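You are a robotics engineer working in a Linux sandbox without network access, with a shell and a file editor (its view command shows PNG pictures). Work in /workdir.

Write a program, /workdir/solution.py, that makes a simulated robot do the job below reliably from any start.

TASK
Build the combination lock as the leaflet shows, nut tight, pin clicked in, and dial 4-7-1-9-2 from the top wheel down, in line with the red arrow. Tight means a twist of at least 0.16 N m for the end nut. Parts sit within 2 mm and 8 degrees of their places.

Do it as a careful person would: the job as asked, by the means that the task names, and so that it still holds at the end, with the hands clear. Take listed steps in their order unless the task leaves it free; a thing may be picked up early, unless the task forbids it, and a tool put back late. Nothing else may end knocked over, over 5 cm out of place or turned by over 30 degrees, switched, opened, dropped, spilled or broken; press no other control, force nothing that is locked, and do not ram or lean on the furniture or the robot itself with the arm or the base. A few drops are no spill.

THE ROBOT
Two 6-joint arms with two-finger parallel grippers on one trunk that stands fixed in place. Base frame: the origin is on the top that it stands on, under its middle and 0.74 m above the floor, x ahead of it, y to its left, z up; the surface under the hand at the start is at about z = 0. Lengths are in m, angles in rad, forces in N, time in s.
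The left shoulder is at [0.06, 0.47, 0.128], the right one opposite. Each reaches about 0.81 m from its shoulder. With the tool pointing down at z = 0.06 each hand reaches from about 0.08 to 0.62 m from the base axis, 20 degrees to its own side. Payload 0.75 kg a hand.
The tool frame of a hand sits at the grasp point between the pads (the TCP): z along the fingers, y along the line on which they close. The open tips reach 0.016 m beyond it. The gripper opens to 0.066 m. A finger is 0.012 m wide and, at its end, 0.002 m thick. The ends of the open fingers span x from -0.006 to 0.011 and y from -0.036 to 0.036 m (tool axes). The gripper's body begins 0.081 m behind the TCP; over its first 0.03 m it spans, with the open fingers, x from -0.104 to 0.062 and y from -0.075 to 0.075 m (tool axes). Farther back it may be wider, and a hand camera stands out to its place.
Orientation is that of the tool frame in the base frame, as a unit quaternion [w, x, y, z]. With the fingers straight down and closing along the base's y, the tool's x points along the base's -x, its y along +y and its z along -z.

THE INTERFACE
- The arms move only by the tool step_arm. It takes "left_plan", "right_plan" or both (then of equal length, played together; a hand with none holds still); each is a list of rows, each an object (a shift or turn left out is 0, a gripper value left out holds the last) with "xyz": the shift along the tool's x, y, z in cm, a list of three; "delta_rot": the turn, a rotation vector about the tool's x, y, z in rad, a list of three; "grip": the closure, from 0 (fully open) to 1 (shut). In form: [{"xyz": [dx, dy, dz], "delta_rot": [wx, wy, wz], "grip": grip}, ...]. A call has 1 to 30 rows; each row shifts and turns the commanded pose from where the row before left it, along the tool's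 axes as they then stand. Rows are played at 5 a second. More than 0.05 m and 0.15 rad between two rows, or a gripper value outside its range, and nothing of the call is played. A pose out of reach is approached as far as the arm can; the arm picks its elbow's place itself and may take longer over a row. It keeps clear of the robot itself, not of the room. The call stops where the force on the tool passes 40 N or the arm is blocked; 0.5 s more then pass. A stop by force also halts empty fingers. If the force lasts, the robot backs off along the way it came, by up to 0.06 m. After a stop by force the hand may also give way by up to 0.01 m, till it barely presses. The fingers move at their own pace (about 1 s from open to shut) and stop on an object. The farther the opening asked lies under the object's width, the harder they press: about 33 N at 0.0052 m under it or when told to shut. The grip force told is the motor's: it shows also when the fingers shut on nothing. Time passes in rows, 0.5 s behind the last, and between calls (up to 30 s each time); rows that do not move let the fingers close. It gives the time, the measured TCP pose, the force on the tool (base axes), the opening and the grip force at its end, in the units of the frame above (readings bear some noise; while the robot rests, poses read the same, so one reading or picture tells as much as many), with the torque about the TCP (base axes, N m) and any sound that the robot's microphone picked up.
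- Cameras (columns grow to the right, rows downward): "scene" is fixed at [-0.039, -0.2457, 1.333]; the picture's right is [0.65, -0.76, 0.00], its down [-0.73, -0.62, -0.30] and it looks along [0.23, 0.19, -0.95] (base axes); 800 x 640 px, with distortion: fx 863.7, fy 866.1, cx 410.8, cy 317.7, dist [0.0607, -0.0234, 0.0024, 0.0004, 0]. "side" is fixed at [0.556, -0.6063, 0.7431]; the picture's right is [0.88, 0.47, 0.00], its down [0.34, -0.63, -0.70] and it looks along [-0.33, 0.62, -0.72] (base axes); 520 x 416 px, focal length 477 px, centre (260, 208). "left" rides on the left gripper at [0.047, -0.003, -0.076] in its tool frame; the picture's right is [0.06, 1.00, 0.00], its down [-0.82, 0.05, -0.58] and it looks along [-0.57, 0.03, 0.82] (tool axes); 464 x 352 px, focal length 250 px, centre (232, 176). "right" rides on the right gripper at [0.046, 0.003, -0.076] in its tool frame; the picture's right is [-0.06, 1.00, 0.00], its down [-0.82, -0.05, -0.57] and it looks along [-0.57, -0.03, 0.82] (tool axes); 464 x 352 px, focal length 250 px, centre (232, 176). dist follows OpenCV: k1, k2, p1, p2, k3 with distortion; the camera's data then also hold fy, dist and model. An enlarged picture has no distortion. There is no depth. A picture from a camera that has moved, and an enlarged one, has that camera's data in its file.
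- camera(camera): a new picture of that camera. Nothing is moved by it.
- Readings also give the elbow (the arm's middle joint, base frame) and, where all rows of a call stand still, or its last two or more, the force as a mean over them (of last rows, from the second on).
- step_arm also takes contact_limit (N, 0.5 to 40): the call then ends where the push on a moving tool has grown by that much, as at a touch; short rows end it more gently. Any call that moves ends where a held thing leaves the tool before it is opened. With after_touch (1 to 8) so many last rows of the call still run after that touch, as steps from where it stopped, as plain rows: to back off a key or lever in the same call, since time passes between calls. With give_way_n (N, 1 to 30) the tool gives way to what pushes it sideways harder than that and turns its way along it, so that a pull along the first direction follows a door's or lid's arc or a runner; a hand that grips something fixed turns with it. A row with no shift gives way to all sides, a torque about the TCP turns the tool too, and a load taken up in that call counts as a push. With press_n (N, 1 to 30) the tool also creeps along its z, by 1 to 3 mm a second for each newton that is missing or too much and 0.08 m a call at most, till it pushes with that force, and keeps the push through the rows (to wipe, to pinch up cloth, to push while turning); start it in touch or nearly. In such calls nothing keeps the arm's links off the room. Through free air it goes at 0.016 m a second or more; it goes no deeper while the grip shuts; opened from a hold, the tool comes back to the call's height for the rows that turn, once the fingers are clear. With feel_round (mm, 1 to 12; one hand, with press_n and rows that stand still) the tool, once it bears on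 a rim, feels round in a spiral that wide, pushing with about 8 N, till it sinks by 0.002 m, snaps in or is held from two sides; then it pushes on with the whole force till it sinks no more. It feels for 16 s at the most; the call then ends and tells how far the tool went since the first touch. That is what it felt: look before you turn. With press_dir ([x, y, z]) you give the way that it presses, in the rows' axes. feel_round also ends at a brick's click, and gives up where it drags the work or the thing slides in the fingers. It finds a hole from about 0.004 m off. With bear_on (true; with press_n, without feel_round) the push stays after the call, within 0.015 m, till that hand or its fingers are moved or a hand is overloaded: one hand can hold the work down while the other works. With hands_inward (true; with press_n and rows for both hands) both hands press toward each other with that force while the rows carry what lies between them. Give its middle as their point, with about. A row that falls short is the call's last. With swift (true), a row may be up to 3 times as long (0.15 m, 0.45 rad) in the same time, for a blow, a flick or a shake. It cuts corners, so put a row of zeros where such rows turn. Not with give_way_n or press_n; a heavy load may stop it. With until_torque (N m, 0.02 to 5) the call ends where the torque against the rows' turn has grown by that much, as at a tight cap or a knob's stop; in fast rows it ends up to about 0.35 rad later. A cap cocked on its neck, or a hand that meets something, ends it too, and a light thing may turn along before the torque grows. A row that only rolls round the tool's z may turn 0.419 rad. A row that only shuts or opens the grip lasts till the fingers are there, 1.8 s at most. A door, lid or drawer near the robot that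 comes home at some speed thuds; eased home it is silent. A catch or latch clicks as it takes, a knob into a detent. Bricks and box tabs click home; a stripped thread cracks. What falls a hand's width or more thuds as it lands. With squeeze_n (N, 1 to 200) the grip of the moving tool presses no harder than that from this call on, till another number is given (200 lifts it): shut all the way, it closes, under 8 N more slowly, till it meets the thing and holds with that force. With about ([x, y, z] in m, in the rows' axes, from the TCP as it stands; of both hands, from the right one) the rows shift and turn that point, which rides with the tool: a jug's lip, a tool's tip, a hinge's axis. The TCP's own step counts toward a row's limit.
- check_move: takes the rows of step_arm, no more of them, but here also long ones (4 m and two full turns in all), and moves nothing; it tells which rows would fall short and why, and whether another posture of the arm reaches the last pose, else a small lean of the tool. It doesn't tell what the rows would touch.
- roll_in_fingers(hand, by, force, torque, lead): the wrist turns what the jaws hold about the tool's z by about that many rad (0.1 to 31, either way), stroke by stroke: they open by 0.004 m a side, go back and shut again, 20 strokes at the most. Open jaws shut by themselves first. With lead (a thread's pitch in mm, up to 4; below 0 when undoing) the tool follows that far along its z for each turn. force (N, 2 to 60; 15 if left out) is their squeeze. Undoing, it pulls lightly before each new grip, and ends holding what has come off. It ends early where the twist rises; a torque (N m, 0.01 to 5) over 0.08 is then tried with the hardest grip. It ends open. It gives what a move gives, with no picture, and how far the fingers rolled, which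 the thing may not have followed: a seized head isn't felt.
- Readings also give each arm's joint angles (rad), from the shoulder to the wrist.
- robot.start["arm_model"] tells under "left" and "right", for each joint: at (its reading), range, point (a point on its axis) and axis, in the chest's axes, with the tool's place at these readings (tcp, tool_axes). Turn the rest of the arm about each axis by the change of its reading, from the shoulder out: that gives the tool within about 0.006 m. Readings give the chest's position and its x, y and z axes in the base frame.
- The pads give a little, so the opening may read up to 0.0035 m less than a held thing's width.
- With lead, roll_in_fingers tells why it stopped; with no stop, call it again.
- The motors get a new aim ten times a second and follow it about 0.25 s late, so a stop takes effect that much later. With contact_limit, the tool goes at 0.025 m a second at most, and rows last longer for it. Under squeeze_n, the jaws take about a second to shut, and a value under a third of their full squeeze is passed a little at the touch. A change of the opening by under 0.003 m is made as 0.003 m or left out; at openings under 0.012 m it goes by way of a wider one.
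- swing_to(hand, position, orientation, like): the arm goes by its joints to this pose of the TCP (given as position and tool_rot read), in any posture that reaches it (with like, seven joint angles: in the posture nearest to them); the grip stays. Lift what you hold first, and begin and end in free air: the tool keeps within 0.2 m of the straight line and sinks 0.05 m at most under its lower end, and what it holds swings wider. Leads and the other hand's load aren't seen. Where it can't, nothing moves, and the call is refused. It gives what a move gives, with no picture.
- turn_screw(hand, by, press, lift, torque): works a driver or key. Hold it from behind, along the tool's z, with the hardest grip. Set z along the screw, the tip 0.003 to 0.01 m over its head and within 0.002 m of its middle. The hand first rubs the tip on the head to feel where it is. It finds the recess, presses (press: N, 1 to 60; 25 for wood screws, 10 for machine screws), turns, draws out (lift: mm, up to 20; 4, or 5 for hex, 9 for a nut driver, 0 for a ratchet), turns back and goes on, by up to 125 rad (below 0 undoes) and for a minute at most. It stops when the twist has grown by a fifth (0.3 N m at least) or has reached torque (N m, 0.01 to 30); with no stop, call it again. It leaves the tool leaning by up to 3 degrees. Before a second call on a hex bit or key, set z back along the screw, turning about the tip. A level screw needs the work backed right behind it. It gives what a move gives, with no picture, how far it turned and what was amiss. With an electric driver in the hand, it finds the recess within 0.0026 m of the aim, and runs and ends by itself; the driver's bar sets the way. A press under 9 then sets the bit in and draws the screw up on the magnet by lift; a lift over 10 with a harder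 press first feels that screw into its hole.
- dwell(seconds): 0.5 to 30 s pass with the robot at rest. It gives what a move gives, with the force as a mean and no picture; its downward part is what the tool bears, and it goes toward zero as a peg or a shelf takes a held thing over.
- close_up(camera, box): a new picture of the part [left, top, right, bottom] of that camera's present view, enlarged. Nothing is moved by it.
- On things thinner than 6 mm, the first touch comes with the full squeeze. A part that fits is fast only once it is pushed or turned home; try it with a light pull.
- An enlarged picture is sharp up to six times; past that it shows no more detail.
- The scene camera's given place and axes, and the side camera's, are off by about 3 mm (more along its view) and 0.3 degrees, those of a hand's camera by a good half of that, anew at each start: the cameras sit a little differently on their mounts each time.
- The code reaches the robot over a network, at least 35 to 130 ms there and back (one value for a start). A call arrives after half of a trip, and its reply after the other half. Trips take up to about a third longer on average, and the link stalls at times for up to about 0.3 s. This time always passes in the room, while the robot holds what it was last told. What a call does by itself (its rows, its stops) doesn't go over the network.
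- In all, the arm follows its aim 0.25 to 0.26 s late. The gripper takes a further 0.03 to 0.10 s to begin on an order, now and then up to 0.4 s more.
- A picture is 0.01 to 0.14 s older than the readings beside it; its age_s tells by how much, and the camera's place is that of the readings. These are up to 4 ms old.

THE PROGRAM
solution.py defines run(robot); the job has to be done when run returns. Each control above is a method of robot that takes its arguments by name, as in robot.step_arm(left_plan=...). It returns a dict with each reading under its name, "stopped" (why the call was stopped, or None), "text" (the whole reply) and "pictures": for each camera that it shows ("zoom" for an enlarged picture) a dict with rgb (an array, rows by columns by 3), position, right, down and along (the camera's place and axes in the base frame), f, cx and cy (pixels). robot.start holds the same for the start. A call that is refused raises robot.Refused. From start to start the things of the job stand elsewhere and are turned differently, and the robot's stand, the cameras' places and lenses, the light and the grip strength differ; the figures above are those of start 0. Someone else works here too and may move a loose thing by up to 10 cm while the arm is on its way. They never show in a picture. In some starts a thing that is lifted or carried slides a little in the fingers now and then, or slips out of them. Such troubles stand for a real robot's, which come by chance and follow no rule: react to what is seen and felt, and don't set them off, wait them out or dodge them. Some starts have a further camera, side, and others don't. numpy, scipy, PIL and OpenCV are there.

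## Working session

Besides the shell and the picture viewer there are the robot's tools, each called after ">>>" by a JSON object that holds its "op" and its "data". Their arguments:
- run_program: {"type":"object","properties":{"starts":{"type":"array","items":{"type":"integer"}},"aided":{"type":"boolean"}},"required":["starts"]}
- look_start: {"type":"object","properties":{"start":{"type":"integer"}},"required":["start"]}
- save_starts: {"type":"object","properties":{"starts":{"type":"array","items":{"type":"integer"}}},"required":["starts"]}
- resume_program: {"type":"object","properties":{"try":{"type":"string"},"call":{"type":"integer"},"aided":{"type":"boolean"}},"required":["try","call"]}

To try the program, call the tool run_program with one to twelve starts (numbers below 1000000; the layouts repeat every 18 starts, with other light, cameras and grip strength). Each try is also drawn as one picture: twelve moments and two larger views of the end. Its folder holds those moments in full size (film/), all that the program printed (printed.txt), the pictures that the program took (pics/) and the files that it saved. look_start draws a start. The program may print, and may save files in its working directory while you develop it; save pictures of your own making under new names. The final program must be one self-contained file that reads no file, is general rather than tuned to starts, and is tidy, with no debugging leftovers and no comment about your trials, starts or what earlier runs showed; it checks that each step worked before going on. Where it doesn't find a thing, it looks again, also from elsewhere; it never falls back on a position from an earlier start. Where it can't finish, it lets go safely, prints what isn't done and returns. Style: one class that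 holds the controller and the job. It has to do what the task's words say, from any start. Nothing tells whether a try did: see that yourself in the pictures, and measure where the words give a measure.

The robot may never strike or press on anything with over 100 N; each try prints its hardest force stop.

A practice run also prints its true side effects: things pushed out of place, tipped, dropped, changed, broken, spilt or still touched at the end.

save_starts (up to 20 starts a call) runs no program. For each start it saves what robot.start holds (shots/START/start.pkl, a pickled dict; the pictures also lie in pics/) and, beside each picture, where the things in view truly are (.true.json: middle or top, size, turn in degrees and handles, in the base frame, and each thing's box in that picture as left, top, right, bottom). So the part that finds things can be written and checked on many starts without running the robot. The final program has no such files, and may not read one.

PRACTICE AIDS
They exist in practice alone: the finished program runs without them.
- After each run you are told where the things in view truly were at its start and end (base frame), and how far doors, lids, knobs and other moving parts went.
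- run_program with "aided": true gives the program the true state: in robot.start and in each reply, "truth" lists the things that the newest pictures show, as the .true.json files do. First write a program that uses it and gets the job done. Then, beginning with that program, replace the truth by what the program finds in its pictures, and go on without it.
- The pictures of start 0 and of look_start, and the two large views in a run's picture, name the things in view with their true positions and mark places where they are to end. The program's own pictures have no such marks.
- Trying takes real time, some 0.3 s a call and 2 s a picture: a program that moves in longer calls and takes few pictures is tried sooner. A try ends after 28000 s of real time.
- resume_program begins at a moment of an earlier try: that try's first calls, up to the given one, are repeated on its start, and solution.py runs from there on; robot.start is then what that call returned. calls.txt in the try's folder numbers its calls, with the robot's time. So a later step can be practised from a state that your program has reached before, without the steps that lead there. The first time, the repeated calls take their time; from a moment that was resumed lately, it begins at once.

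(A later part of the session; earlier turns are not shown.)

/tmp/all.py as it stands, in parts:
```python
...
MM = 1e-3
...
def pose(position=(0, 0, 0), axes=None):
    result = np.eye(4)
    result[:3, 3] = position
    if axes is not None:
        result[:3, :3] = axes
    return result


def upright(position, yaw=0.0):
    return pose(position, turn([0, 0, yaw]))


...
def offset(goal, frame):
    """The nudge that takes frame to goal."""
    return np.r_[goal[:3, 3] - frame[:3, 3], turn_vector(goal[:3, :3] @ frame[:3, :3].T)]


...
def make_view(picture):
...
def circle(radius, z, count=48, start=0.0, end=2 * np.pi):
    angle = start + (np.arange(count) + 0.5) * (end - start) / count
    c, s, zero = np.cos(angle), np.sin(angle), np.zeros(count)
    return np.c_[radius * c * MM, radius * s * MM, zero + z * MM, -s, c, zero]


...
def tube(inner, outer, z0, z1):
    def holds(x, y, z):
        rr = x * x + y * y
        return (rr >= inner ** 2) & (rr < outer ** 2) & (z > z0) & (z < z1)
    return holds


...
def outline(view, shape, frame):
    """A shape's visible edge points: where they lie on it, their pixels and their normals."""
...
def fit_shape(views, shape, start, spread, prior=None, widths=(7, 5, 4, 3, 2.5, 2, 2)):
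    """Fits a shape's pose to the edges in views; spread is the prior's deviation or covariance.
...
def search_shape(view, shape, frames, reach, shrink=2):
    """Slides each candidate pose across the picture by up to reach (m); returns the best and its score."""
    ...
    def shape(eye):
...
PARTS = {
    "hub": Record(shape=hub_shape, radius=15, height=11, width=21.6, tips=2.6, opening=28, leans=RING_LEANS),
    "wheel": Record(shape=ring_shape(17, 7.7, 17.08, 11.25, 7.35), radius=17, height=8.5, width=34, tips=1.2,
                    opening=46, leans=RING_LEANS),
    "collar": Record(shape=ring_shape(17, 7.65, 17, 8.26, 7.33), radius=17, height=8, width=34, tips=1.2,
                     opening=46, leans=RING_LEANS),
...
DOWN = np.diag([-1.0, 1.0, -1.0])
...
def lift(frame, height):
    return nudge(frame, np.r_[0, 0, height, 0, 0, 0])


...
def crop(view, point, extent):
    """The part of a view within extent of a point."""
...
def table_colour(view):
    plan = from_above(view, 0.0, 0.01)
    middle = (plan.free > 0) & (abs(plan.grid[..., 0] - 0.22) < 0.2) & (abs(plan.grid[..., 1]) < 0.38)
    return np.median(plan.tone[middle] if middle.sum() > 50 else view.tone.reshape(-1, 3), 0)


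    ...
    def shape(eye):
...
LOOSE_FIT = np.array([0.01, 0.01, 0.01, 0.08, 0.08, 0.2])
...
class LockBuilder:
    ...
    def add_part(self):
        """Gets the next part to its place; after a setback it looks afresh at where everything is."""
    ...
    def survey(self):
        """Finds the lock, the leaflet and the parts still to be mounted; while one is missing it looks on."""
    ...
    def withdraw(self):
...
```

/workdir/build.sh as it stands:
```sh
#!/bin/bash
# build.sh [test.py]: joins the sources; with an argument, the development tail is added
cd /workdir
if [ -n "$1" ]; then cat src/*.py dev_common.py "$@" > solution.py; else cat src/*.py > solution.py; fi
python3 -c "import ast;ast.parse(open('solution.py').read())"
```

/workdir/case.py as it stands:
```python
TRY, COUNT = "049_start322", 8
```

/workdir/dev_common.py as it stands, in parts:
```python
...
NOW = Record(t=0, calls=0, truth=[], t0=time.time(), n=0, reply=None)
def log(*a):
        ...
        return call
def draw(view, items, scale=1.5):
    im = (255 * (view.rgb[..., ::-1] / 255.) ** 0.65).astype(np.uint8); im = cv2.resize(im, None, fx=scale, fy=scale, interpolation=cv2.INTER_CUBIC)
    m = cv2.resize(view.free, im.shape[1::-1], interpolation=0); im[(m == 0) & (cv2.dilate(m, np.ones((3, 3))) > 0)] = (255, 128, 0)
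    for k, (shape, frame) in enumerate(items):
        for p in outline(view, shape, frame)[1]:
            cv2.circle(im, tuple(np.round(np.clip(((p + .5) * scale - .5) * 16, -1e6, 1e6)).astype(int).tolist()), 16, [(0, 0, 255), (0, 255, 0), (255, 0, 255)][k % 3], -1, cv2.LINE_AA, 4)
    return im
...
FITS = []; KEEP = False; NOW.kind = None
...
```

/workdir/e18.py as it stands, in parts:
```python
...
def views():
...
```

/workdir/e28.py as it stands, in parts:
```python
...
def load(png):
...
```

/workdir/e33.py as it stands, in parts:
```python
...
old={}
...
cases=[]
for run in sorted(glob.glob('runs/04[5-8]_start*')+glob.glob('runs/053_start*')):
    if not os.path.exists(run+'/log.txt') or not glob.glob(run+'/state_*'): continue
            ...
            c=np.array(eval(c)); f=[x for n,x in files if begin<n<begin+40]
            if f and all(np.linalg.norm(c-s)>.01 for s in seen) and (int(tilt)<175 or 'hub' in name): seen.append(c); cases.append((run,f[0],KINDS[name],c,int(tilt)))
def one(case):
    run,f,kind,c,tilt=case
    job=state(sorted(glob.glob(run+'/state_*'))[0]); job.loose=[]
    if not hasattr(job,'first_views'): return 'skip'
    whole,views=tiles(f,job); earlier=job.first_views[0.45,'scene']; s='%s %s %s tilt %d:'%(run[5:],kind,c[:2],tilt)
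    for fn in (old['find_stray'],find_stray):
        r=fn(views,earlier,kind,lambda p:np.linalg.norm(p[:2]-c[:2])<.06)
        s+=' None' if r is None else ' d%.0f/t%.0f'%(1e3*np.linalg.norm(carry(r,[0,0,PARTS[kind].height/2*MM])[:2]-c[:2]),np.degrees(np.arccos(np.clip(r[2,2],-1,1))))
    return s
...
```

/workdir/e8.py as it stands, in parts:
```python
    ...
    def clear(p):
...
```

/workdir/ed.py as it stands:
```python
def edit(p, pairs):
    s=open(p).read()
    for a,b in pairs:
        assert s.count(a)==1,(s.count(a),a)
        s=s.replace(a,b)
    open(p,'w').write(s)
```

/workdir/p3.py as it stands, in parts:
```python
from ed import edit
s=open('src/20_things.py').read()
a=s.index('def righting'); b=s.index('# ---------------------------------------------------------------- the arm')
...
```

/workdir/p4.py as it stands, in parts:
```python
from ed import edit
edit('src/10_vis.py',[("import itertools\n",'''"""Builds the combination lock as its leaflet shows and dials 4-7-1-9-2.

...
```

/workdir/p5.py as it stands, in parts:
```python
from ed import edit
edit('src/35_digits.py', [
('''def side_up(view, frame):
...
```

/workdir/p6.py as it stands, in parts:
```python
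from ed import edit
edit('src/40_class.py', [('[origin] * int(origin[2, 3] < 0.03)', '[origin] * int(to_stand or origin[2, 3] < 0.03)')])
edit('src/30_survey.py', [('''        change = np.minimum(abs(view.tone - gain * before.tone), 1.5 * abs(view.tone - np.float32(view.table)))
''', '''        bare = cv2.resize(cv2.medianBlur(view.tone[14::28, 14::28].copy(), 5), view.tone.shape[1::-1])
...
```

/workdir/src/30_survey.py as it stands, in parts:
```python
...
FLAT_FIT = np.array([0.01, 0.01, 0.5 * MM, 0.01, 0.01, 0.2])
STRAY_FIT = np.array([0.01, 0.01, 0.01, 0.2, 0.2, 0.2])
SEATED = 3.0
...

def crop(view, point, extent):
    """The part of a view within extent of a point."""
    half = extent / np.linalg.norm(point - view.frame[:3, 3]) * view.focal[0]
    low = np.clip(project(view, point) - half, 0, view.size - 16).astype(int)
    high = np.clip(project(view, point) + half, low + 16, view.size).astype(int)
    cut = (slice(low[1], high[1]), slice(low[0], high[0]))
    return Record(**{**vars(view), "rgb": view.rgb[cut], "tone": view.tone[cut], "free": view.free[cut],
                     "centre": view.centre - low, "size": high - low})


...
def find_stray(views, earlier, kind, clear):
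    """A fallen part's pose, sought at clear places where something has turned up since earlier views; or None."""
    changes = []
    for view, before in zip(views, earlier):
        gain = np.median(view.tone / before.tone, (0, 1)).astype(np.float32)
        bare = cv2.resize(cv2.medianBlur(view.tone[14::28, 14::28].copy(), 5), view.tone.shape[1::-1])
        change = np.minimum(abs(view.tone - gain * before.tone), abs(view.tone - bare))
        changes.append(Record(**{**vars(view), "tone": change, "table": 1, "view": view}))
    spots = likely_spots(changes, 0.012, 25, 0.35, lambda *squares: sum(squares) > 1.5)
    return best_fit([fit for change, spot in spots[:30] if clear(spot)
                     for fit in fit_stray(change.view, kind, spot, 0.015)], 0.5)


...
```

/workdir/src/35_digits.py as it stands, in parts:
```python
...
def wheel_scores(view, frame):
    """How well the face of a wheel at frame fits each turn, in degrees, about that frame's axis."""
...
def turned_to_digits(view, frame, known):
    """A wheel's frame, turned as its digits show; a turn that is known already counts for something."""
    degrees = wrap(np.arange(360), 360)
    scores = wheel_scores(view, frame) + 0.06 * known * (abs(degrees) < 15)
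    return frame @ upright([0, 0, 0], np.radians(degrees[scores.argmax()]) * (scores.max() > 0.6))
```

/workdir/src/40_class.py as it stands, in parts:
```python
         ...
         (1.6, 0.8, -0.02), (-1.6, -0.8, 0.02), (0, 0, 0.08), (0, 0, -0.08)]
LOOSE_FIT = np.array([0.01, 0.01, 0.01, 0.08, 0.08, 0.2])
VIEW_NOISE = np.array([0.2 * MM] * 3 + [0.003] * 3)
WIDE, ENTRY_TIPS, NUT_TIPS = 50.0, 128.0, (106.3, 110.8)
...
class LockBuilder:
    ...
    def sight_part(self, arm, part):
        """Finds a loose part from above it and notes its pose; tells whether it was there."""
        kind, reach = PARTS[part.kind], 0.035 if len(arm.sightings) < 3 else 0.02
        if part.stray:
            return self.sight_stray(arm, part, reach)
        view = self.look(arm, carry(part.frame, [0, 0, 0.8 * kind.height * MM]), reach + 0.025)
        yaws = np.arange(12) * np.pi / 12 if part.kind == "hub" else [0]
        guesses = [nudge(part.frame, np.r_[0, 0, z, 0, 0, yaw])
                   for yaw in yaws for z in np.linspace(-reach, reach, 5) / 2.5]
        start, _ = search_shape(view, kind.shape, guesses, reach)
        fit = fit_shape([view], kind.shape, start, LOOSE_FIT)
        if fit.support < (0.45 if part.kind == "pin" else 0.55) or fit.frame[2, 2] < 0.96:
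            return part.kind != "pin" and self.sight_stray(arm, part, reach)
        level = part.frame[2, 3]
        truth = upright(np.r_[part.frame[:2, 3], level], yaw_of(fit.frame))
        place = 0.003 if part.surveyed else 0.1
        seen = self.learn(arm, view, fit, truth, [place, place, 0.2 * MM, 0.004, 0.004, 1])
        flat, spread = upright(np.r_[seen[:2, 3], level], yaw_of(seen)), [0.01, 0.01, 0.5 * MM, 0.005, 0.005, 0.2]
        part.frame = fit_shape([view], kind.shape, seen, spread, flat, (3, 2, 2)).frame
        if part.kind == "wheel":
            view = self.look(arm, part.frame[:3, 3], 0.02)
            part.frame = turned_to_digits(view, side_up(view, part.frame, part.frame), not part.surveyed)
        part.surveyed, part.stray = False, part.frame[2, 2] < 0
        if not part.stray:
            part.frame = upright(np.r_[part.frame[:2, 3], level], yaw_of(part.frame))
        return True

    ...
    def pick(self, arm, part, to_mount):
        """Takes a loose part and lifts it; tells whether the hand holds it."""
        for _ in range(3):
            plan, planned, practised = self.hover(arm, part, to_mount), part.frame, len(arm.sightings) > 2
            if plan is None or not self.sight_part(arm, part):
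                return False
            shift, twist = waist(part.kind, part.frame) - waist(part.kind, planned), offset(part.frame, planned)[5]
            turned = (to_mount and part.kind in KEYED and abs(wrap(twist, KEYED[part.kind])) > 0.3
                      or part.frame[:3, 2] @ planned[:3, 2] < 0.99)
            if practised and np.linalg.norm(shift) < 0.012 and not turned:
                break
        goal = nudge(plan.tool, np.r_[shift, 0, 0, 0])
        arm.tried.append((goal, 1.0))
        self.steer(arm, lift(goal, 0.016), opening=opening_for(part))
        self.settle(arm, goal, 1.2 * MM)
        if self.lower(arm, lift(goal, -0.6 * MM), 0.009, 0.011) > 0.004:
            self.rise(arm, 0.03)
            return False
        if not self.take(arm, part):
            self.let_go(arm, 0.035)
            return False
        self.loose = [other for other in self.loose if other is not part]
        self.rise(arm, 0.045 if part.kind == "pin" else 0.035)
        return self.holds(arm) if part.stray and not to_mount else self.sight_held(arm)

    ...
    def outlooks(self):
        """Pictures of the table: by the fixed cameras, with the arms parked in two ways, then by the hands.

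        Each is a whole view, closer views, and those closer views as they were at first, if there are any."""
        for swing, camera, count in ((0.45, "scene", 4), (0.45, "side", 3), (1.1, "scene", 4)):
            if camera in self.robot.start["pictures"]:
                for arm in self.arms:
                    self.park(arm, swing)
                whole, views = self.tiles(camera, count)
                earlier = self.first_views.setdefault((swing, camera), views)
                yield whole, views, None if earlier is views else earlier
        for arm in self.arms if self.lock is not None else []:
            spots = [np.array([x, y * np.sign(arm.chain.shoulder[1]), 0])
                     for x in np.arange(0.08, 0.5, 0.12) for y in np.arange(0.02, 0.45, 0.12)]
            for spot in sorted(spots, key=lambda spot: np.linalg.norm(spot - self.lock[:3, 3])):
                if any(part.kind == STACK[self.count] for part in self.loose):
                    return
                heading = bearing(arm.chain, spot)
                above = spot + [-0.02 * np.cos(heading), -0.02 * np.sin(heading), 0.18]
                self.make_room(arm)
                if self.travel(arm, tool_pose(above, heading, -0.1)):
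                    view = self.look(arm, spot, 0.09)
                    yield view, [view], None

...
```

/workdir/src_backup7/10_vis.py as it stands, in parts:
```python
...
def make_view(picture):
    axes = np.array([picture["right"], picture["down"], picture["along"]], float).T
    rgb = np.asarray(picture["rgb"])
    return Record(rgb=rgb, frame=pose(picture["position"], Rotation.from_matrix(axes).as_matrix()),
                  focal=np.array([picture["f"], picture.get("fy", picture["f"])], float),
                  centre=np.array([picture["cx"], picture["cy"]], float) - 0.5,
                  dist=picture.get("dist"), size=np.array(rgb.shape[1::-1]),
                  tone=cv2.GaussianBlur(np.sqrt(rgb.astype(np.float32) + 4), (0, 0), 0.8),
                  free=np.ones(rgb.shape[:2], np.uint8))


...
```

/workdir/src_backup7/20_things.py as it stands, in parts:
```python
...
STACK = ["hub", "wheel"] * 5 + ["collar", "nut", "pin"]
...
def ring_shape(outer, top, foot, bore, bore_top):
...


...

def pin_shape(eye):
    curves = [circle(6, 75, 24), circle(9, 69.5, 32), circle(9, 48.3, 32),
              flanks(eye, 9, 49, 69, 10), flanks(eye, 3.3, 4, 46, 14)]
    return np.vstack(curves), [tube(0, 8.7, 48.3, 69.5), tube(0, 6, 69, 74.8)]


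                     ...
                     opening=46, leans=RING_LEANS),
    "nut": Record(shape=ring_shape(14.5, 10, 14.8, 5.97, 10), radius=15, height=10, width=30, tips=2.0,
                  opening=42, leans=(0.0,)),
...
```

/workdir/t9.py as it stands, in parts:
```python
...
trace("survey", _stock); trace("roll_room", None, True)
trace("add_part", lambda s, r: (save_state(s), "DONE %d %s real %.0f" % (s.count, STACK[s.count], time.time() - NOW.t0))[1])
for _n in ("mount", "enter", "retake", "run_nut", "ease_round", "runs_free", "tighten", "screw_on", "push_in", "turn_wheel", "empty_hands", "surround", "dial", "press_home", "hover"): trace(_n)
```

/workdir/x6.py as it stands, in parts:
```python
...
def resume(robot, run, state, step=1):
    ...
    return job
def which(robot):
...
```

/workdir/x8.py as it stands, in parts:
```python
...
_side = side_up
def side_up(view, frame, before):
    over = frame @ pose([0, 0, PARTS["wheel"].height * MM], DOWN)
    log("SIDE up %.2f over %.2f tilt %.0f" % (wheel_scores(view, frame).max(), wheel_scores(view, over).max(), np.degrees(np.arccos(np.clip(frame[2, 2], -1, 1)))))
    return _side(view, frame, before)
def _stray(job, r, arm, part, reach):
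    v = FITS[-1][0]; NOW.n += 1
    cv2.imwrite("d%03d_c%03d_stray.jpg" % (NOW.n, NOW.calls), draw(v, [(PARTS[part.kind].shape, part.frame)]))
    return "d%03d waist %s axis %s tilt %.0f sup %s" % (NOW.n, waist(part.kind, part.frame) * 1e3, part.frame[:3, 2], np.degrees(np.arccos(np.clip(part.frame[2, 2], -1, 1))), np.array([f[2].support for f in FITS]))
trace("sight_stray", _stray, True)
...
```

View /workdir/v/e33.png

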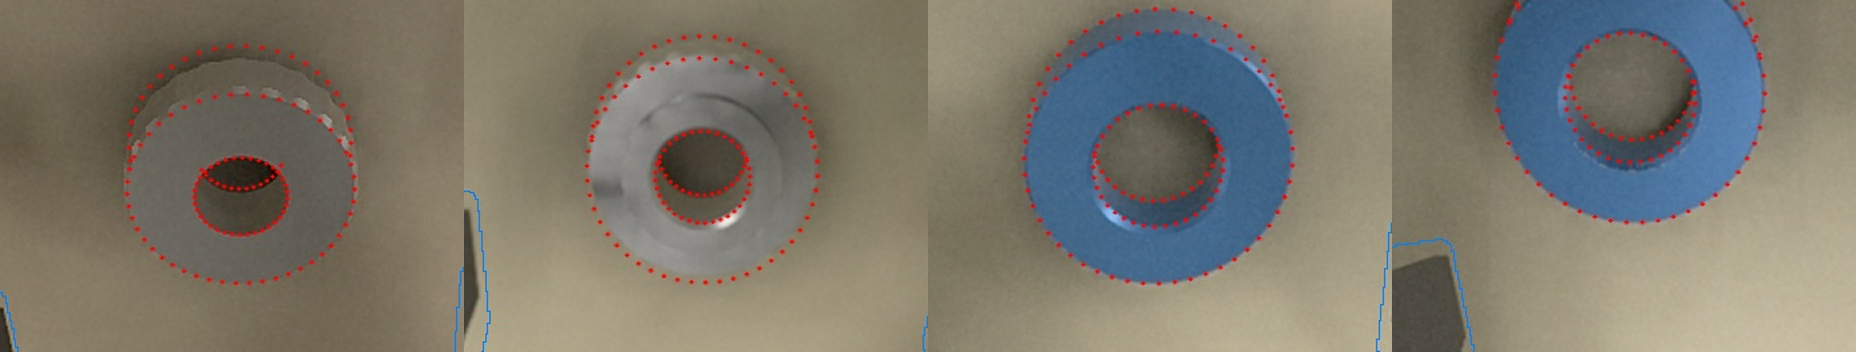

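```bash
cd /workdir && cat > e34.py <<'E'
from e32 import *
import re,os
def load_png(png):
    d = json.load(open(png[:-4] + ".json")); d["rgb"] = cv2.imread(png)[..., ::-1].copy(); return make_view(d)
def collect():
    cases=[]
    for run in sorted(glob.glob('runs/0[2-5]*_start*')):
        if not os.path.exists(run+'/log.txt'): continue
        kind=None; flipped=False
        for l in open(run+'/log.txt'):
            m=re.search(r' fetch (\w+)$',l.rstrip())
            if m: kind=m[1]
            if ' ODD' in l: flipped=bool(re.search(r'end nut [^;]*tilt 180',l))
            m=re.search(r'c(\d+)\s+sight_part -> True.*\] \[([-\d. ]+)\] yaw',l)
            if m and kind=='nut':
                f=run+'/pics/%03d_zoom.png'%int(m[1])
                if os.path.exists(f): cases.append((f,np.array(m[2].split(),float)*[MM,MM,0],flipped))
    return cases
def shape_of(top=10,outer=14.5,foot=14.8,low=2.4,bevel=0.9,boss=9.9,bz=0.2):
    curves=np.vstack([circle(outer,top),circle(foot,low),circle(5.97,10,36),circle(5.97,bevel,36),circle(boss,bz,36)])
    return lambda eye:(curves,[tube(6.2,14.3,low-.1,9.7),tube(6.9,9.6,0.3,low)])
OVER=pose([0,0,10*MM],DOWN)
def prep(case):
    f,p,flipped=case; v=load_png(f); s=shape_of()
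    g=[lift(upright(p),z)@(OVER if flipped else np.eye(4)) for z in np.linspace(-.03,.03,13)]
    st,_=search_shape(v,s,g,.05); fit=fit_shape([v],s,st,LOOSE_FIT)
    c=crop(v,fit.frame[:3,3],.028); c.tone=c.tone.copy(); c.rgb=c.rgb.copy(); c.free=c.free.copy()
    return f,c,fit.frame,flipped,fit.support
if __name__=='__main__':
    with mp.Pool(2) as p: data=p.map(prep,collect())
    print(len(data),sum(d[3] for d in data)); print(np.sort([d[4] for d in data if not d[3]]).round(2)); print(np.sort([d[4] for d in data if d[3]]).round(2))
    pickle.dump(data,open('nut_all.pkl','wb'))
    for k,vals in dict(low=(.4,1.5,2,2.4,2.8,3.2),bevel=(.4,.7,1,1.3),foot=(14.4,14.6,14.8,15),outer=(14.2,14.5,14.8),boss=(9.3,9.6,9.9,10.2),bz=(0,.4,1,2)).items():
        print(k,*['%s: %.2f/%.2f'%(x,*[np.mean([fit_shape([d[1]],shape_of(**{k:x}),d[2],LOOSE_FIT).support for d in data if d[3]==fl and d[4]>.4]) for fl in (0,1)]) for x in vals])
E
time python3 e34.py
```

```text
26 4
[0.   0.   0.   0.   0.   0.   0.   0.   0.   0.   0.   0.   0.02 0.09
 0.14 0.21 0.32 0.45 0.55 0.74 0.94 1.  ]
[0.  0.  0.  0.8]
low 0.4: 0.79/0.57 1.5: 0.76/0.67 2: 0.77/0.78 2.4: 0.75/0.78 2.8: 0.75/0.83 3.2: 0.75/0.84
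bevel 0.4: 0.75/0.82 0.7: 0.75/0.82 1: 0.75/0.77 1.3: 0.75/0.71
foot 14.4: 0.75/0.85 14.6: 0.76/0.84 14.8: 0.75/0.78 15: 0.74/0.78
outer 14.2: 0.74/0.81 14.5: 0.75/0.78 14.8: 0.74/0.79
boss 9.3: 0.75/0.71 9.6: 0.75/0.78 9.9: 0.75/0.78 10.2: 0.75/0.80
bz 0: 0.75/0.78 0.4: 0.75/0.78 1: 0.75/0.88 2: 0.75/0.82
real	0m2.672s
user	0m2.883s
sys	0m0.278s
```

```bash
cd /workdir && sed -n 899,904p runs/054_start240/calls.txt; grep -c check_move runs/054_start240/calls.txt; head -902 runs/054_start240/calls.txt | grep -c check_move; ls runs/054_start240/pics/*.png | xargs -n1 basename | sort -n | tail -2; tail -1 runs/054_start240/calls.txt; grep -cE "close_up|camera" runs/054_start240/calls.txt; ls runs/054_start240/pics/*.png | grep -vc "/000_"
```

```text
899 817.2 s close_up
900 817.8 s check_move
901 821.2 s step_arm
902 821.2 s close_up
903 822.3 s step_arm
904 823.1 s step_arm
161
97
1654_zoom.png
1657_zoom.png
1602 1528.2 s step_arm
549
549
```

```bash
cd /workdir && python3 - <<'E'
from ed import edit
edit('e34.py',[("        kind=None; flipped=False\n","""        kind=None; flipped=False
        calls=[int(l.split()[0]) for l in open(run+'/calls.txt') if l.split()[-1] in ('close_up','camera')]
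        pics=sorted([f for f in glob.glob(run+'/pics/*.png') if '/000_' not in f],key=lambda f:int(os.path.basename(f).split('_')[0]))
        if len(calls)!=len(pics): continue
        pics=dict(zip(calls,pics))
"""),("f=run+'/pics/%03d_zoom.png'%int(m[1])","f=pics.get(int(m[1]),'')")])
E
time python3 e34.py
```

```text
Traceback (most recent call last):
  File "/workdir/e34.py", line 34, in <module>
    with mp.Pool(2) as p: data=p.map(prep,collect())
                                          ~~~~~~~^^
  File "/workdir/e34.py", line 10, in collect
    calls=[int(l.split()[0]) for l in open(run+'/calls.txt') if l.split()[-1] in ('close_up','camera')]
                                      ~~~~^^^^^^^^^^^^^^^^^^
FileNotFoundError: [Errno 2] No such file or directory: 'runs/022_start50/calls.txt'

real	0m0.424s
user	0m0.533s
sys	0m0.046s
```

```bash
cd /workdir && sed -i "s|if not os.path.exists(run+'/log.txt'): continue|if not os.path.exists(run+'/log.txt') or not os.path.exists(run+'/calls.txt'): continue|" e34.py && time python3 e34.py
```

```text
87 8
[0.19 0.23 0.25 0.28 0.39 0.4  0.44 0.46 0.47 0.62 0.71 0.72 0.73 0.75
 0.77 0.79 0.8  0.8  0.8  0.8  0.82 0.82 0.82 0.82 0.83 0.83 0.83 0.83
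 0.84 0.84 0.84 0.84 0.85 0.85 0.85 0.86 0.86 0.86 0.86 0.87 0.87 0.87
 0.87 0.87 0.88 0.88 0.88 0.89 0.89 0.89 0.89 0.89 0.89 0.9  0.9  0.9
 0.9  0.9  0.9  0.9  0.91 0.91 0.91 0.91 0.92 0.92 0.92 0.92 0.93 0.93
 0.93 0.93 0.93 0.93 0.93 0.94 0.95 0.96 0.96]
[0.55 0.56 0.6  0.61 0.62 0.64 0.66 0.67]
low 0.4: 0.80/0.63 1.5: 0.82/0.60 2: 0.83/0.61 2.4: 0.84/0.62 2.8: 0.86/0.62 3.2: 0.85/0.67
bevel 0.4: 0.84/0.62 0.7: 0.84/0.62 1: 0.84/0.61 1.3: 0.83/0.59
foot 14.4: 0.82/0.76 14.6: 0.84/0.68 14.8: 0.84/0.62 15: 0.81/0.57
outer 14.2: 0.79/0.64 14.5: 0.84/0.62 14.8: 0.81/0.63
boss 9.3: 0.84/0.57 9.6: 0.84/0.57 9.9: 0.84/0.62 10.2: 0.84/0.69
bz 0: 0.84/0.61 0.4: 0.84/0.62 1: 0.84/0.63 2: 0.84/0.70
real	0m16.654s
user	0m17.926s
sys	0m0.400s
```

```bash
cd /workdir && cat > e35.py <<'E'
from e34 import *
data=[d for d in pickle.load(open('nut_all.pkl','rb')) if d[4]>.5]
def shape2(low=2.8,foot=14.7,low2=2.2,foot2=14.4,boss=10.1,bz=1.5,b1=0.6,br=5.97,b2=.9,far=14.7,farz=9.5):
    above=np.vstack([circle(14.5,10),circle(foot,low),circle(5.97,10,36),circle(5.97,b1,36)])
    below=np.vstack([circle(far,farz),circle(foot2,low2),circle(5.97,10,36),circle(br,b2,36),circle(boss,bz,36)])
    return lambda eye:(above if eye[2]>0 else below,[tube(6.2,14.2,2.9,9.7)])
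def score(P,fl): return np.mean([fit_shape([d[1]],shape2(**P),d[2],LOOSE_FIT).support for d in data if d[3]==fl])
P={}
for it in range(2):
  for k,fl,vals in (('low',0,(2.4,2.7,3,3.3)),('foot',0,(14.5,14.7,14.9)),('b1',0,(.4,.7,1)),('low2',1,(1.6,2,2.4,2.8)),('foot2',1,(14.2,14.4,14.6)),('boss',1,(9.8,10,10.2,10.4,10.6)),('bz',1,(0.2,.8,1.4,2)),('br',1,(5.97,6.4,6.8)),('b2',1,(0,.5,1)),('far',1,(14.5,14.7,14.9)),('farz',1,(9.3,9.7,10))):
    if it and not fl: continue
    s=[score({**P,k:x},fl) for x in vals]; P[k]=vals[np.argmax(s)]
    if it or not fl: print(k,vals,np.round(s,3))
print(P); S=shape2(**P)
for fl in (0,1):
    out=[]
    for d in data:
        if d[3]==fl:
            a=fit_shape([d[1]],S,d[2],LOOSE_FIT); b=fit_shape([d[1]],S,a.frame@OVER,LOOSE_FIT); out.append((a.support,a.support-b.support))
    print(fl,np.sort(out,0).T.round(2)[:,:16])
E
time python3 e35.py
```

```text
low (2.4, 2.7, 3, 3.3) [0.862 0.859 0.843 0.825]
foot (14.5, 14.7, 14.9) [0.839 0.862 0.859]
b1 (0.4, 0.7, 1) [0.85  0.866 0.862]
low2 (1.6, 2, 2.4, 2.8) [0.701 0.753 0.781 0.774]
foot2 (14.2, 14.4, 14.6) [0.781 0.744 0.668]
boss (9.8, 10, 10.2, 10.4, 10.6) [0.758 0.74  0.781 0.777 0.735]
bz (0.2, 0.8, 1.4, 2) [0.769 0.769 0.781 0.771]
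br (5.97, 6.4, 6.8) [0.781 0.654 0.67 ]
b2 (0, 0.5, 1) [0.753 0.772 0.781]
far (14.5, 14.7, 14.9) [0.772 0.781 0.753]
farz (9.3, 9.7, 10) [0.781 0.77  0.761]
{'low': 2.4, 'foot': 14.7, 'b1': 0.7, 'low2': 2.4, 'foot2': 14.2, 'boss': 10.2, 'bz': 1.4, 'br': 5.97, 'b2': 1, 'far': 14.7, 'farz': 9.3}
0 [[ 0.62  0.68  0.71  0.74  0.76  0.77  0.79  0.82  0.82  0.82  0.83  0.83
   0.83  0.84  0.84  0.84]
 [-0.13 -0.08 -0.07  0.    0.25  0.27  0.28  0.29  0.29  0.29  0.29  0.29
   0.3   0.3   0.3   0.31]]
1 [[0.7  0.73 0.76 0.79 0.79 0.8  0.83 0.85]
 [0.03 0.05 0.05 0.06 0.07 0.07 0.1  0.13]]
real	0m9.186s
user	0m9.341s
sys	0m0.047s
```

```bash
cd /workdir && cat > e36.py <<'E'
from e34 import *
data=[d for d in pickle.load(open('nut_all.pkl','rb'))]
def S(eye):
    rims = [circle(14.5, 10), circle(14.7, 2.4)] if eye[2] > 0 else [circle(14.7, 9.3), circle(14.2, 2.4), circle(10.2, 1.4, 36)]
    return np.vstack(rims + [circle(5.97, 10, 36), circle(5.97, 0.8, 36)]), [tube(6.2, 14.2, 2.9, 9.7)]
rows=[]
for d in data:
    up=d[2]@OVER if d[3] else d[2]
    a=fit_shape([d[1]],S,up,LOOSE_FIT); b=fit_shape([d[1]],S,a.frame@OVER,LOOSE_FIT); o=fit_shape([d[1]],PARTS['nut'].shape,up,LOOSE_FIT)
    rows.append((a.support-b.support,a,b,o,d))
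rows.sort(key=lambda r:r[0]); ims=[]
for m,a,b,o,d in [r for r in rows if not r[4][3]][:16]:
    v=d[1]; k=220/max(v.size); im=cv2.resize((255*(v.rgb[...,::-1]/255.)**.7).astype(np.uint8),None,fx=k,fy=k); im=np.pad(im,((0,222-im.shape[0]),(0,222-im.shape[1]),(0,0)))
    for p in outline(v,S,a.frame)[1]: cv2.circle(im,tuple(((p+.5)*k).astype(int).tolist()),1,(0,0,255),-1)
    cv2.putText(im,'%.2f %.2f old %.2f'%(a.support,b.support,o.support),(2,14),0,.5,(0,255,255)); cv2.putText(im,d[0][5:17],(2,214),0,.5,(0,255,255)); ims.append(im)
cv2.imwrite('v/e33.png',np.vstack([np.hstack(ims[:8]),np.hstack(ims[8:])]))
good=[r for r in rows if r[0]>.2]
print(len(good),np.mean([r[1].support for r in good]),np.mean([r[3].support for r in good]))
D=np.array([np.kron(np.eye(2),r[4][1].frame[:3,:3].T)@offset(r[1].frame,r[3].frame) for r in good])*[1e3,1e3,1e3,57,57,57]; print(D.mean(0),D.std(0))
E
python3 e36.py
```

```text
66 0.8756172396722784 0.8326004753585198
[ 0.002 -0.026 -0.431  0.847  0.036 -0.016] [0.056 0.06  0.407 0.486 0.228 0.187]
```

View /workdir/v/e33.png

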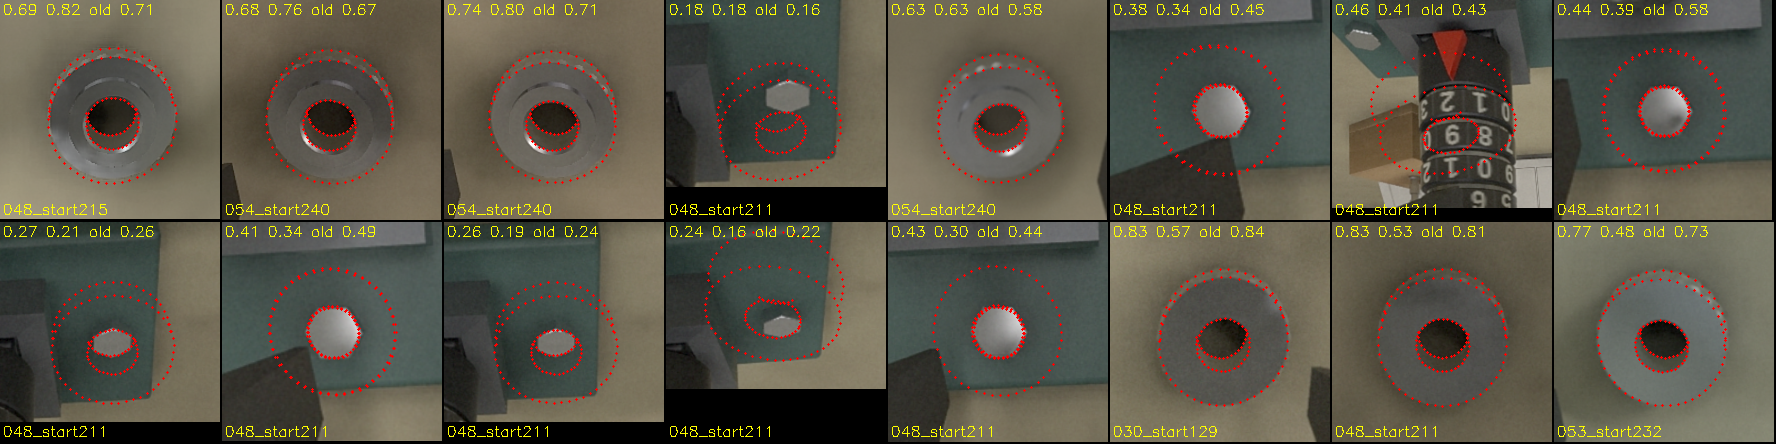

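```bash
cd /workdir && sed -n 77,87p src/20_things.py && cat > p7.py <<'E'
from ed import edit
edit('src/10_vis.py', [('Record(rgb=rgb, frame=pose(', 'Record(frame=pose(')])
edit('src/20_things.py', [('''def pin_shape(eye):
''', '''def nut_shape(eye):
    """The nut, which has a shoulder underneath."""
    above, below = [circle(14.5, 10), circle(14.7, 2.4)], [circle(14.7, 9.3), circle(14.2, 2.4), circle(10.2, 1.4, 36)]
    bore = [circle(5.97, 10, 36), circle(5.97, 0.8, 36)]
    return np.vstack((above if eye[2] > 0 else below) + bore), [tube(6.2, 14.2, 2.9, 9.7)]


def pin_shape(eye):
'''), ('shape=ring_shape(14.5, 10, 14.8, 5.97, 10)', 'shape=nut_shape')])
edit('src/30_survey.py', [('''    return Record(**{**vars(view), "rgb": view.rgb[cut], "tone": view.tone[cut], "free": view.free[cut],
                     "centre": view.centre - low, "size": high - low})
''', '''    return altered(view, tone=view.tone[cut], free=view.free[cut], centre=view.centre - low, size=high - low)


def coarse(view):
    """The view with every fourth row and column only."""
    return altered(view, tone=view.tone[::4, ::4].copy(), free=view.free[::4, ::4].copy(), focal=view.focal / 4,
                   centre=view.centre / 4, size=(view.size + 3) // 4)
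'''), ('''def crop(view, point, extent):
''', '''def altered(record, **changes):
    return Record(**{**vars(record), **changes})


def crop(view, point, extent):
'''), ('''        gain = np.median(view.tone / before.tone, (0, 1)).astype(np.float32)
        bare = cv2.resize(cv2.medianBlur(view.tone[14::28, 14::28].copy(), 5), view.tone.shape[1::-1])
        change = np.minimum(abs(view.tone - gain * before.tone), abs(view.tone - bare))
        changes.append(Record(**{**vars(view), "tone": change, "table": 1, "view": view}))
''', '''        now = coarse(view)
        gain = np.median(now.tone / before.tone, (0, 1)).astype(np.float32)
        bare = cv2.resize(cv2.medianBlur(now.tone[3::7, 3::7].copy(), 5), now.tone.shape[1::-1])
        change = np.minimum(abs(now.tone - gain * before.tone), abs(now.tone - bare))
        changes.append(altered(now, tone=change, table=1, view=view))
''')])
edit('src/35_digits.py', [('''def side_up(view, frame, before):
    """A wheel's frame, turned over if its digits fit better so; in doubt it is the same way up as before."""
    over = frame @ pose([0, 0, PARTS["wheel"].height * MM], DOWN)
    margin = frame[2, 2] * (0.08 if before[2, 2] > -0.5 else -0.01)
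    return over if wheel_scores(view, over).max() > wheel_scores(view, frame).max() + margin else frame


''', ''), ('''(scores.max() > 0.6))
''', '''(scores.max() > 0.6))


def side_up(view, part, frame):
    """A part's new frame, turned over if a nut's shoulder or a wheel's digits fit better so.

    A wheel that leaves doubt is taken to be the same way up as before."""
    over = frame @ pose([0, 0, PARTS[part.kind].height * MM], DOWN)
    if part.kind == "nut":
        kept, turned = (fit_shape([view], nut_shape, start, LOOSE_FIT).support for start in (frame, over))
        return over if turned > kept - 0.08 * frame[2, 2] else frame
    if part.kind == "wheel":
        kept, turned = (wheel_scores(view, start).max() for start in (frame, over))
        margin = frame[2, 2] * (0.08 if part.frame[2, 2] > -0.5 else -0.01)
        return turned_to_digits(view, over if turned > kept + margin else frame, not (part.surveyed or part.stray))
    return frame
''')])
edit('src/40_class.py', [('''            part.frame = turned_to_digits(view, side_up(view, part.frame, part.frame), not part.surveyed)
''', '''        part.frame = side_up(view, part, part.frame)
'''), ('''            if part.kind == "wheel":
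                frame = turned_to_digits(view, side_up(view, frame, part.frame), False)
            part.frame, part.surveyed, part.stray = frame, False, True
''', '''            part.surveyed, part.stray = False, True
            part.frame = side_up(view, part, frame)
'''), ('0.009, 0.011) > 0.004:', '0.009, 0.011) > (0.012 if part.stray else 0.004):'),
('''                earlier = self.first_views.setdefault((swing, camera), views)
                yield whole, views, None if earlier is views else earlier
''', '''                earlier = self.first_views.get((swing, camera))
                self.first_views[swing, camera] = earlier or [coarse(view) for view in views]
                yield whole, views, earlier
                views.clear()
'''), ('''        Each is a whole view, closer views, and those closer views as they were at first, if there are any."""''',
       '''        Each is a whole view, closer views, and coarse copies of those as they were at first, if there are any."""'''),
('LOOSE_FIT = np.array([0.01, 0.01, 0.01, 0.08, 0.08, 0.2])\n', '')])
edit('src/30_survey.py', [('STRAY_FIT = ', 'LOOSE_FIT = np.array([0.01, 0.01, 0.01, 0.08, 0.08, 0.2])\nSTRAY_FIT = ')])
E
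python3 p7.py; awk 'length>120' src/*.py; sed -n 1,12p src/30_survey.py; grep -n '"nut": Record' -A2 src/20_things.py
python3 - <<'E'
from ed import edit
s=open('dev_common.py').read()
s=s.replace('def draw(view, items, scale=1.5):','def rgb_of(v): return np.clip(v.tone ** 2 - 4, 0, 255).astype(np.uint8)\ndef draw(view, items, scale=1.5):').replace('view.rgb','rgb_of(view)').replace('v.rgb','rgb_of(v)')
open('dev_common.py','w').write(s)
s=open('t9.py').read().replace('t.rgb','rgb_of(t)').replace('v.rgb','rgb_of(v)').replace('real %.0f" % (s.count, STACK[s.count], time.time() - NOW.t0)','real %.0f mem %d" % (s.count, STACK[s.count], time.time() - NOW.t0, __import__("resource").getrusage(0).ru_maxrss // 1024)')
open('t9.py','w').write(s)
s=open('x8.py').read(); a=s.index('def side_up'); b=s.index('def _stray')
s=s[:a]+'''def side_up(view, part, frame):
    r = _side(view, part, frame)
    if part.kind == "nut": log("SIDE nut %.2f %.2f z %.1f -> %.1f" % (FITS[-2][2].support, FITS[-1][2].support, frame[2, 2], r[2, 2]))
    return r
'''+s[b:]
open('x8.py','w').write(s)
s=open('e33.py').read().replace("r=fn(views,earlier,","r=fn(views,[coarse(v) for v in earlier],").replace("(old['find_stray'],find_stray)","(find_stray,)").replace("(int(tilt)<175","int(tilt)>4 and (int(tilt)<175").replace("glob.glob('runs/053_start*')","glob.glob('runs/05[34]_start*')")
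open('e33.py','w').write(s)
E
python3 e33.py | cut -d' ' -f1,2,5- | sed 's/.*start//; s/ [^ ]*\]//' | tr '\n' ';'
```

```text
PARTS = {
    "hub": Record(shape=hub_shape, radius=15, height=11, width=21.6, tips=2.6, opening=28, leans=RING_LEANS),
    "wheel": Record(shape=ring_shape(17, 7.7, 17.08, 11.25, 7.35), radius=17, height=8.5, width=34, tips=1.2,
                    opening=46, leans=RING_LEANS),
    "collar": Record(shape=ring_shape(17, 7.65, 17, 8.26, 7.33), radius=17, height=8, width=34, tips=1.2,
                     opening=46, leans=RING_LEANS),
    "nut": Record(shape=ring_shape(14.5, 10, 14.8, 5.97, 10), radius=15, height=10, width=30, tips=2.0,
                  opening=42, leans=(0.0,)),
    "pin": Record(shape=pin_shape, radius=9, height=75, width=18, tips=56, opening=34,
                  leans=RING_LEANS + (-0.55, -0.75))}



# ---------------------------------------------------------------- finding things on the table

TABLE = np.array([[-0.16, -0.62], [0.72, 0.62]])
FLAT_FIT = np.array([0.01, 0.01, 0.5 * MM, 0.01, 0.01, 0.2])
LOOSE_FIT = np.array([0.01, 0.01, 0.01, 0.08, 0.08, 0.2])
STRAY_FIT = np.array([0.01, 0.01, 0.01, 0.2, 0.2, 0.2])
SEATED = 3.0
LEAFLET_DISC = np.array([30, -135, 42]) * MM


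90:    "nut": Record(shape=nut_shape, radius=15, height=10, width=30, tips=2.0,
91-                  opening=42, leans=(0.0,)),
92-    "pin": Record(shape=pin_shape, radius=9, height=75, width=18, tips=56, opening=34,
210 hub tilt 180: d6/t180;211 nut tilt 90: d11/t90;212 pin tilt 90: d2/t91;213 pin tilt 90: d4/t86;213 pin tilt 90: d6/t91;214 hub tilt 180: d6/t180;214 pin -0.08 tilt 90: d4/t90;214 pin tilt 90: d3/t89;215 pin tilt 90: d10/t90;215 pin tilt 90: d8/t88;215 pin tilt 90: d11/t84;226 wheel tilt 162: d5/t17;227 hub tilt 180: d3/t180;228 pin tilt 90: d4/t91;230 pin tilt 90: d7/t90;230 pin tilt 90: d8/t89;230 pin tilt 90: d7/t90;231 hub tilt 180: d7/t180;231 hub tilt 180: d7/t180;231 pin  tilt 90: d6/t96;232 pin tilt 90: d11/t92;232 pin tilt 90: d11/t90;233 wheel tilt 20: d10/t21;227 hub tilt 116: d3/t115;227 hub tilt 180: d5/t165;227 hub tilt 180: d3/t180;232 pin tilt 95: d10/t92;234 pin  tilt 90: d4/t92;235 pin tilt 90: d4/t90;236 pin tilt 90: d5/t88;236 pin tilt 90: d5/t90;237 pin tilt 90: d5/t89;238 wheel tilt 153: d5/t26;238 hub tilt 116: d2/t78;240 pin  tilt 90: d11/t89;240 pin tilt 90: d5/t89;
```

```bash
cd /workdir && python3 - <<'E'
from ed import edit
edit('src/20_things.py',[('''width=30, tips=2.0,
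                  opening=42, leans=(0.0,)),''','''width=30, tips=2.0, opening=42, leans=(0.0,)),''')])
E
cat > e37.py <<'E'
from e34 import *
old={}
exec(''.join(open(f).read() for f in sorted(glob.glob('/workdir/src_backup7/*.py'))),old)
def one(run):
    fs = sorted(glob.glob("%s/pics/*.png" % run), key=lambda f: int(os.path.basename(f).split("_")[0]))
    i = [i for i, f in enumerate(fs) if f.endswith("_scene.png") and not os.path.basename(f).startswith("000") and all("zoom" in g for g in fs[i + 1:i + 17])][0]
    views=[load_png(f) for f in fs[i + 1:i + 17]]; t=table_colour(load_png(fs[i]))
    for v in views: v.table=t; v.rgb=v.free
    s=run[-3:]
    for fn in (old['find_rings'],find_rings):
        parts=fn(views,STACK,lambda p:True); n=[p for p in parts if p.kind=='nut']
        s+=' %d'%len(parts)+(' %.2f@%.0f'%(n[0].support,n[0].frame[0,3]*1e3) if n else ' NONE')
    return s
if __name__=='__main__':
    with mp.Pool(2) as p: print('; '.join(p.map(one,sorted(glob.glob('runs/049_*')+glob.glob('runs/033_*')+glob.glob('runs/05[34]_*')),1)))
E
time python3 e37.py
grep -E "travel -> True" runs/054_start240/log.txt | awk '$1+0>860 && $1+0<870' | cut -c1-50
cat > x10.py <<'E'
def run(robot):
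    job = resume(robot, *which(robot))
    job.first_views = {k: [coarse(altered(v, rgb=None)) if v.size[0] > 300 else v for v in vs] for k, vs in job.first_views.items()}
    for arm in job.arms: arm.aim = arm.read; arm.parked = None
    reply = job.robot.dwell(seconds=0.5)
    for arm in job.arms: job.robot.swing_to(hand=arm.name, position=reply[arm.name + "_position"], orientation=reply[arm.name + "_tool_rot"])
    try:
        job.survey(); job.add_part(); print("done", STACK[job.count]); job.count += 1; job.withdraw()
        print([(t["name"], t["tilt"]) for t in job.robot.camera(camera="scene")["truth"] if t["name"] in ("end nut", "locking pin")])
    except Exception: log(traceback.format_exc()); print(traceback.format_exc()[-600:])
E
echo 'CASES = [("054_start232", 11), ("054_start240", 10)]' > case.py; ./build.sh t9.py x6.py x10.py case.py
```

```text
300 12 0.84@148 12 0.83@148; 301 12 0.79@330 12 0.81@330; 302 12 0.81@280 12 0.88@280; 303 11 0.72@166 11 0.75@166; 304 11 0.77@329 11 0.75@329; 305 12 0.78@417 12 0.76@417; 306 12 0.80@322 12 0.82@322; 307 12 0.83@236 12 0.83@236; 308 12 0.84@20 12 0.88@20; 309 12 0.76@340 12 0.81@340; 310 12 0.78@204 12 0.76@204; 311 11 0.76@-87 11 0.78@-87; 312 12 0.80@243 12 0.83@243; 313 12 0.88@315 12 0.82@315; 314 12 0.78@298 12 0.77@298; 315 12 0.76@96 12 0.77@96; 316 12 0.87@280 12 0.82@280; 317 12 0.88@306 12 0.88@306; 318 12 0.79@151 12 0.77@151; 319 12 0.76@337 12 0.76@337; 320 12 0.83@274 12 0.82@274; 321 12 0.76@178 12 0.73@178; 322 11 0.74@329 11 0.74@329; 323 12 0.85@413 12 0.84@413; 226 12 0.75@275 12 0.78@275; 227 12 0.84@310 12 0.84@310; 228 12 0.81@149 12 0.79@149; 229 12 0.86@342 12 0.82@342; 230 12 0.86@273 12 0.91@273; 231 12 0.91@183 12 0.86@183; 232 12 0.82@331 12 0.83@331; 233 12 0.79@420 12 0.80@420; 226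 12 0.75@275 12 0.78@275; 227 12 0.85@310 12 0.84@310; 232 12 0.82@331 12 0.83@331; 234 12 0.82@320 12 0.79@320; 235 12 0.83@240 12 0.90@240; 236 12 0.89@12 12 0.93@12; 237 12 0.87@342 12 0.87@342; 238 12 0.81@202 12 0.83@202; 239 12 0.75@-97 12 0.77@-97; 240 10 0.86@236 10 0.82@236
 860.9 c940     travel -> True z 158.8 miss [ 0.8 
 866.4 c943     travel -> True z 245.6 miss [ 4.3 
real	1m4.344s
user	1m57.153s
sys	0m3.699s
```

>>> {"op": "resume_program", "data": {"try": "054_start240", "call": 943, "aided": true}}

```text
start 240: the program ran to its end; ended at 1062 s after 181 calls; force stops 0; side effects: none; picture: runs/055_start240/film.png
truly, at the start (base frame, m): wheel hub middle [0.342, 0.343, 0.006], turned 60.0 degrees; number wheel middle [0.259, -0.097, 0.004], turned 92.0 degrees; wheel hub middle [0.453, 0.135, 0.006], turned -133.0 degrees; number wheel middle [0.168, -0.268, 0.004], turned 53.0 degrees; wheel hub middle [0.294, 0.221, 0.006], turned 22.0 degrees; number wheel middle [0.44, -0.121, 0.004], turned -126.0 degrees; wheel hub middle [0.383, 0.075, 0.006], turned -44.0 degrees; number wheel middle [0.216, -0.403, 0.004], turned 55.0 degrees; wheel hub middle [0.522, 0.24, 0.006], turned 116.0 degrees; number wheel middle [0.503, -0.163, 0.004], turned -125.0 degrees; thrust collar middle [0.47, -0.028, 0.004], turned -93.0 degrees; end nut middle [0.237, 0.111, 0.005], turned -47.0 degrees; locking pin middle [0.491, -0.257, 0.044], turned -62.0 degrees; combination lock body middle [0.368, -0.03, 0.063], turned -90.0 degrees; pin stand middle [0.491, -0.257, 0.017], turned -62.0 degrees; combination lock leaflet middle [0.646, -0.046, 0.133], turned -90.0 degrees
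truly, at the end (base frame, m): wheel hub middle [0.369, -0.03, 0.08], turned 86.0 degrees; number wheel middle [0.37, -0.03, 0.059], turned -49.0 degrees; wheel hub middle [0.369, -0.03, 0.069], turned -91.0 degrees; number wheel middle [0.369, -0.03, 0.048], turned -156.0 degrees; wheel hub middle [0.37, -0.03, 0.091], turned 88.0 degrees; number wheel middle [0.369, -0.03, 0.081], turned 29.0 degrees; wheel hub middle [0.369, -0.03, 0.058], turned -91.0 degrees; number wheel middle [0.369, -0.03, 0.07], turned -122.0 degrees; wheel hub middle [0.369, -0.03, 0.047], turned 89.0 degrees; number wheel middle [0.37, -0.03, 0.092], turned 116.0 degrees; thrust collar middle [0.369, -0.03, 0.101], turned -98.0 degrees; end nut middle [0.369, -0.03, 0.11], turned 66.0 degrees; locking pin middle [0.491, -0.257, 0.044], turned -62.0 degrees
done nut
[('end nut', 0), ('locking pin', 0)]
```

>>> {"op": "resume_program", "data": {"try": "054_start232", "call": 1253, "aided": true}}

```text
start 232: the program ran to its end; ended at 1134 s after 100 calls; force stops 0; side effects: none; picture: runs/056_start232/film.png
truly, at the start (base frame, m): wheel hub middle [0.262, 0.233, 0.006], turned -128.0 degrees; number wheel middle [0.176, -0.371, 0.004], turned -63.0 degrees; wheel hub middle [0.398, 0.083, 0.006], turned 39.0 degrees; number wheel middle [0.174, -0.113, 0.004], turned -154.0 degrees; wheel hub middle [0.135, -0.017, 0.006], turned 35.0 degrees; number wheel middle [0.182, -0.222, 0.004], turned 52.0 degrees; wheel hub middle [0.335, 0.31, 0.006], turned -122.0 degrees; number wheel middle [0.299, -0.197, 0.004], turned 55.0 degrees; wheel hub middle [0.374, -0.174, 0.006], turned 39.0 degrees; number wheel middle [0.317, 0.026, 0.004], turned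 59.0 degrees; thrust collar middle [0.208, -0.032, 0.004], turned -21.0 degrees; end nut middle [0.328, 0.184, 0.005], turned -63.0 degrees; locking pin middle [0.314, -0.31, 0.044], turned -107.0 degrees; combination lock body middle [0.318, -0.08, 0.063], turned -90.0 degrees; combination lock leaflet middle [0.571, -0.084, 0.133], turned -90.0 degrees; pin stand middle [0.314, -0.31, 0.017], turned -107.0 degrees
truly, at the end (base frame, m): wheel hub middle [0.319, -0.08, 0.069], turned -88.0 degrees; number wheel middle [0.32, -0.08, 0.081], turned 32.0 degrees; wheel hub middle [0.319, -0.08, 0.08], turned 92.0 degrees; number wheel middle [0.32, -0.08, 0.048], turned -154.0 degrees; wheel hub middle [0.319, -0.08, 0.058], turned 92.0 degrees; number wheel middle [0.319, -0.08, 0.059], turned -50.0 degrees; wheel hub middle [0.319, -0.08, 0.091], turned -93.0 degrees; number wheel middle [0.319, -0.08, 0.07], turned -120.0 degrees; wheel hub middle [0.319, -0.08, 0.047], turned 91.0 degrees; number wheel middle [0.32, -0.08, 0.092], turned 120.0 degrees; thrust collar middle [0.32, -0.08, 0.101], turned 7.0 degrees; end nut middle [0.319, -0.08, 0.11], turned -100.0 degrees; locking pin middle [0.319, -0.08, 0.105], turned -57.0 degrees; pin stand middle [0.312, -0.311, 0.017], turned -107.0 degrees
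done pin
[('end nut', 0), ('locking pin', 0)]
```

```bash
cd /workdir && cp -r src src_backup8 && ./build.sh t9.py x8.py
```

```text
(no output)
```

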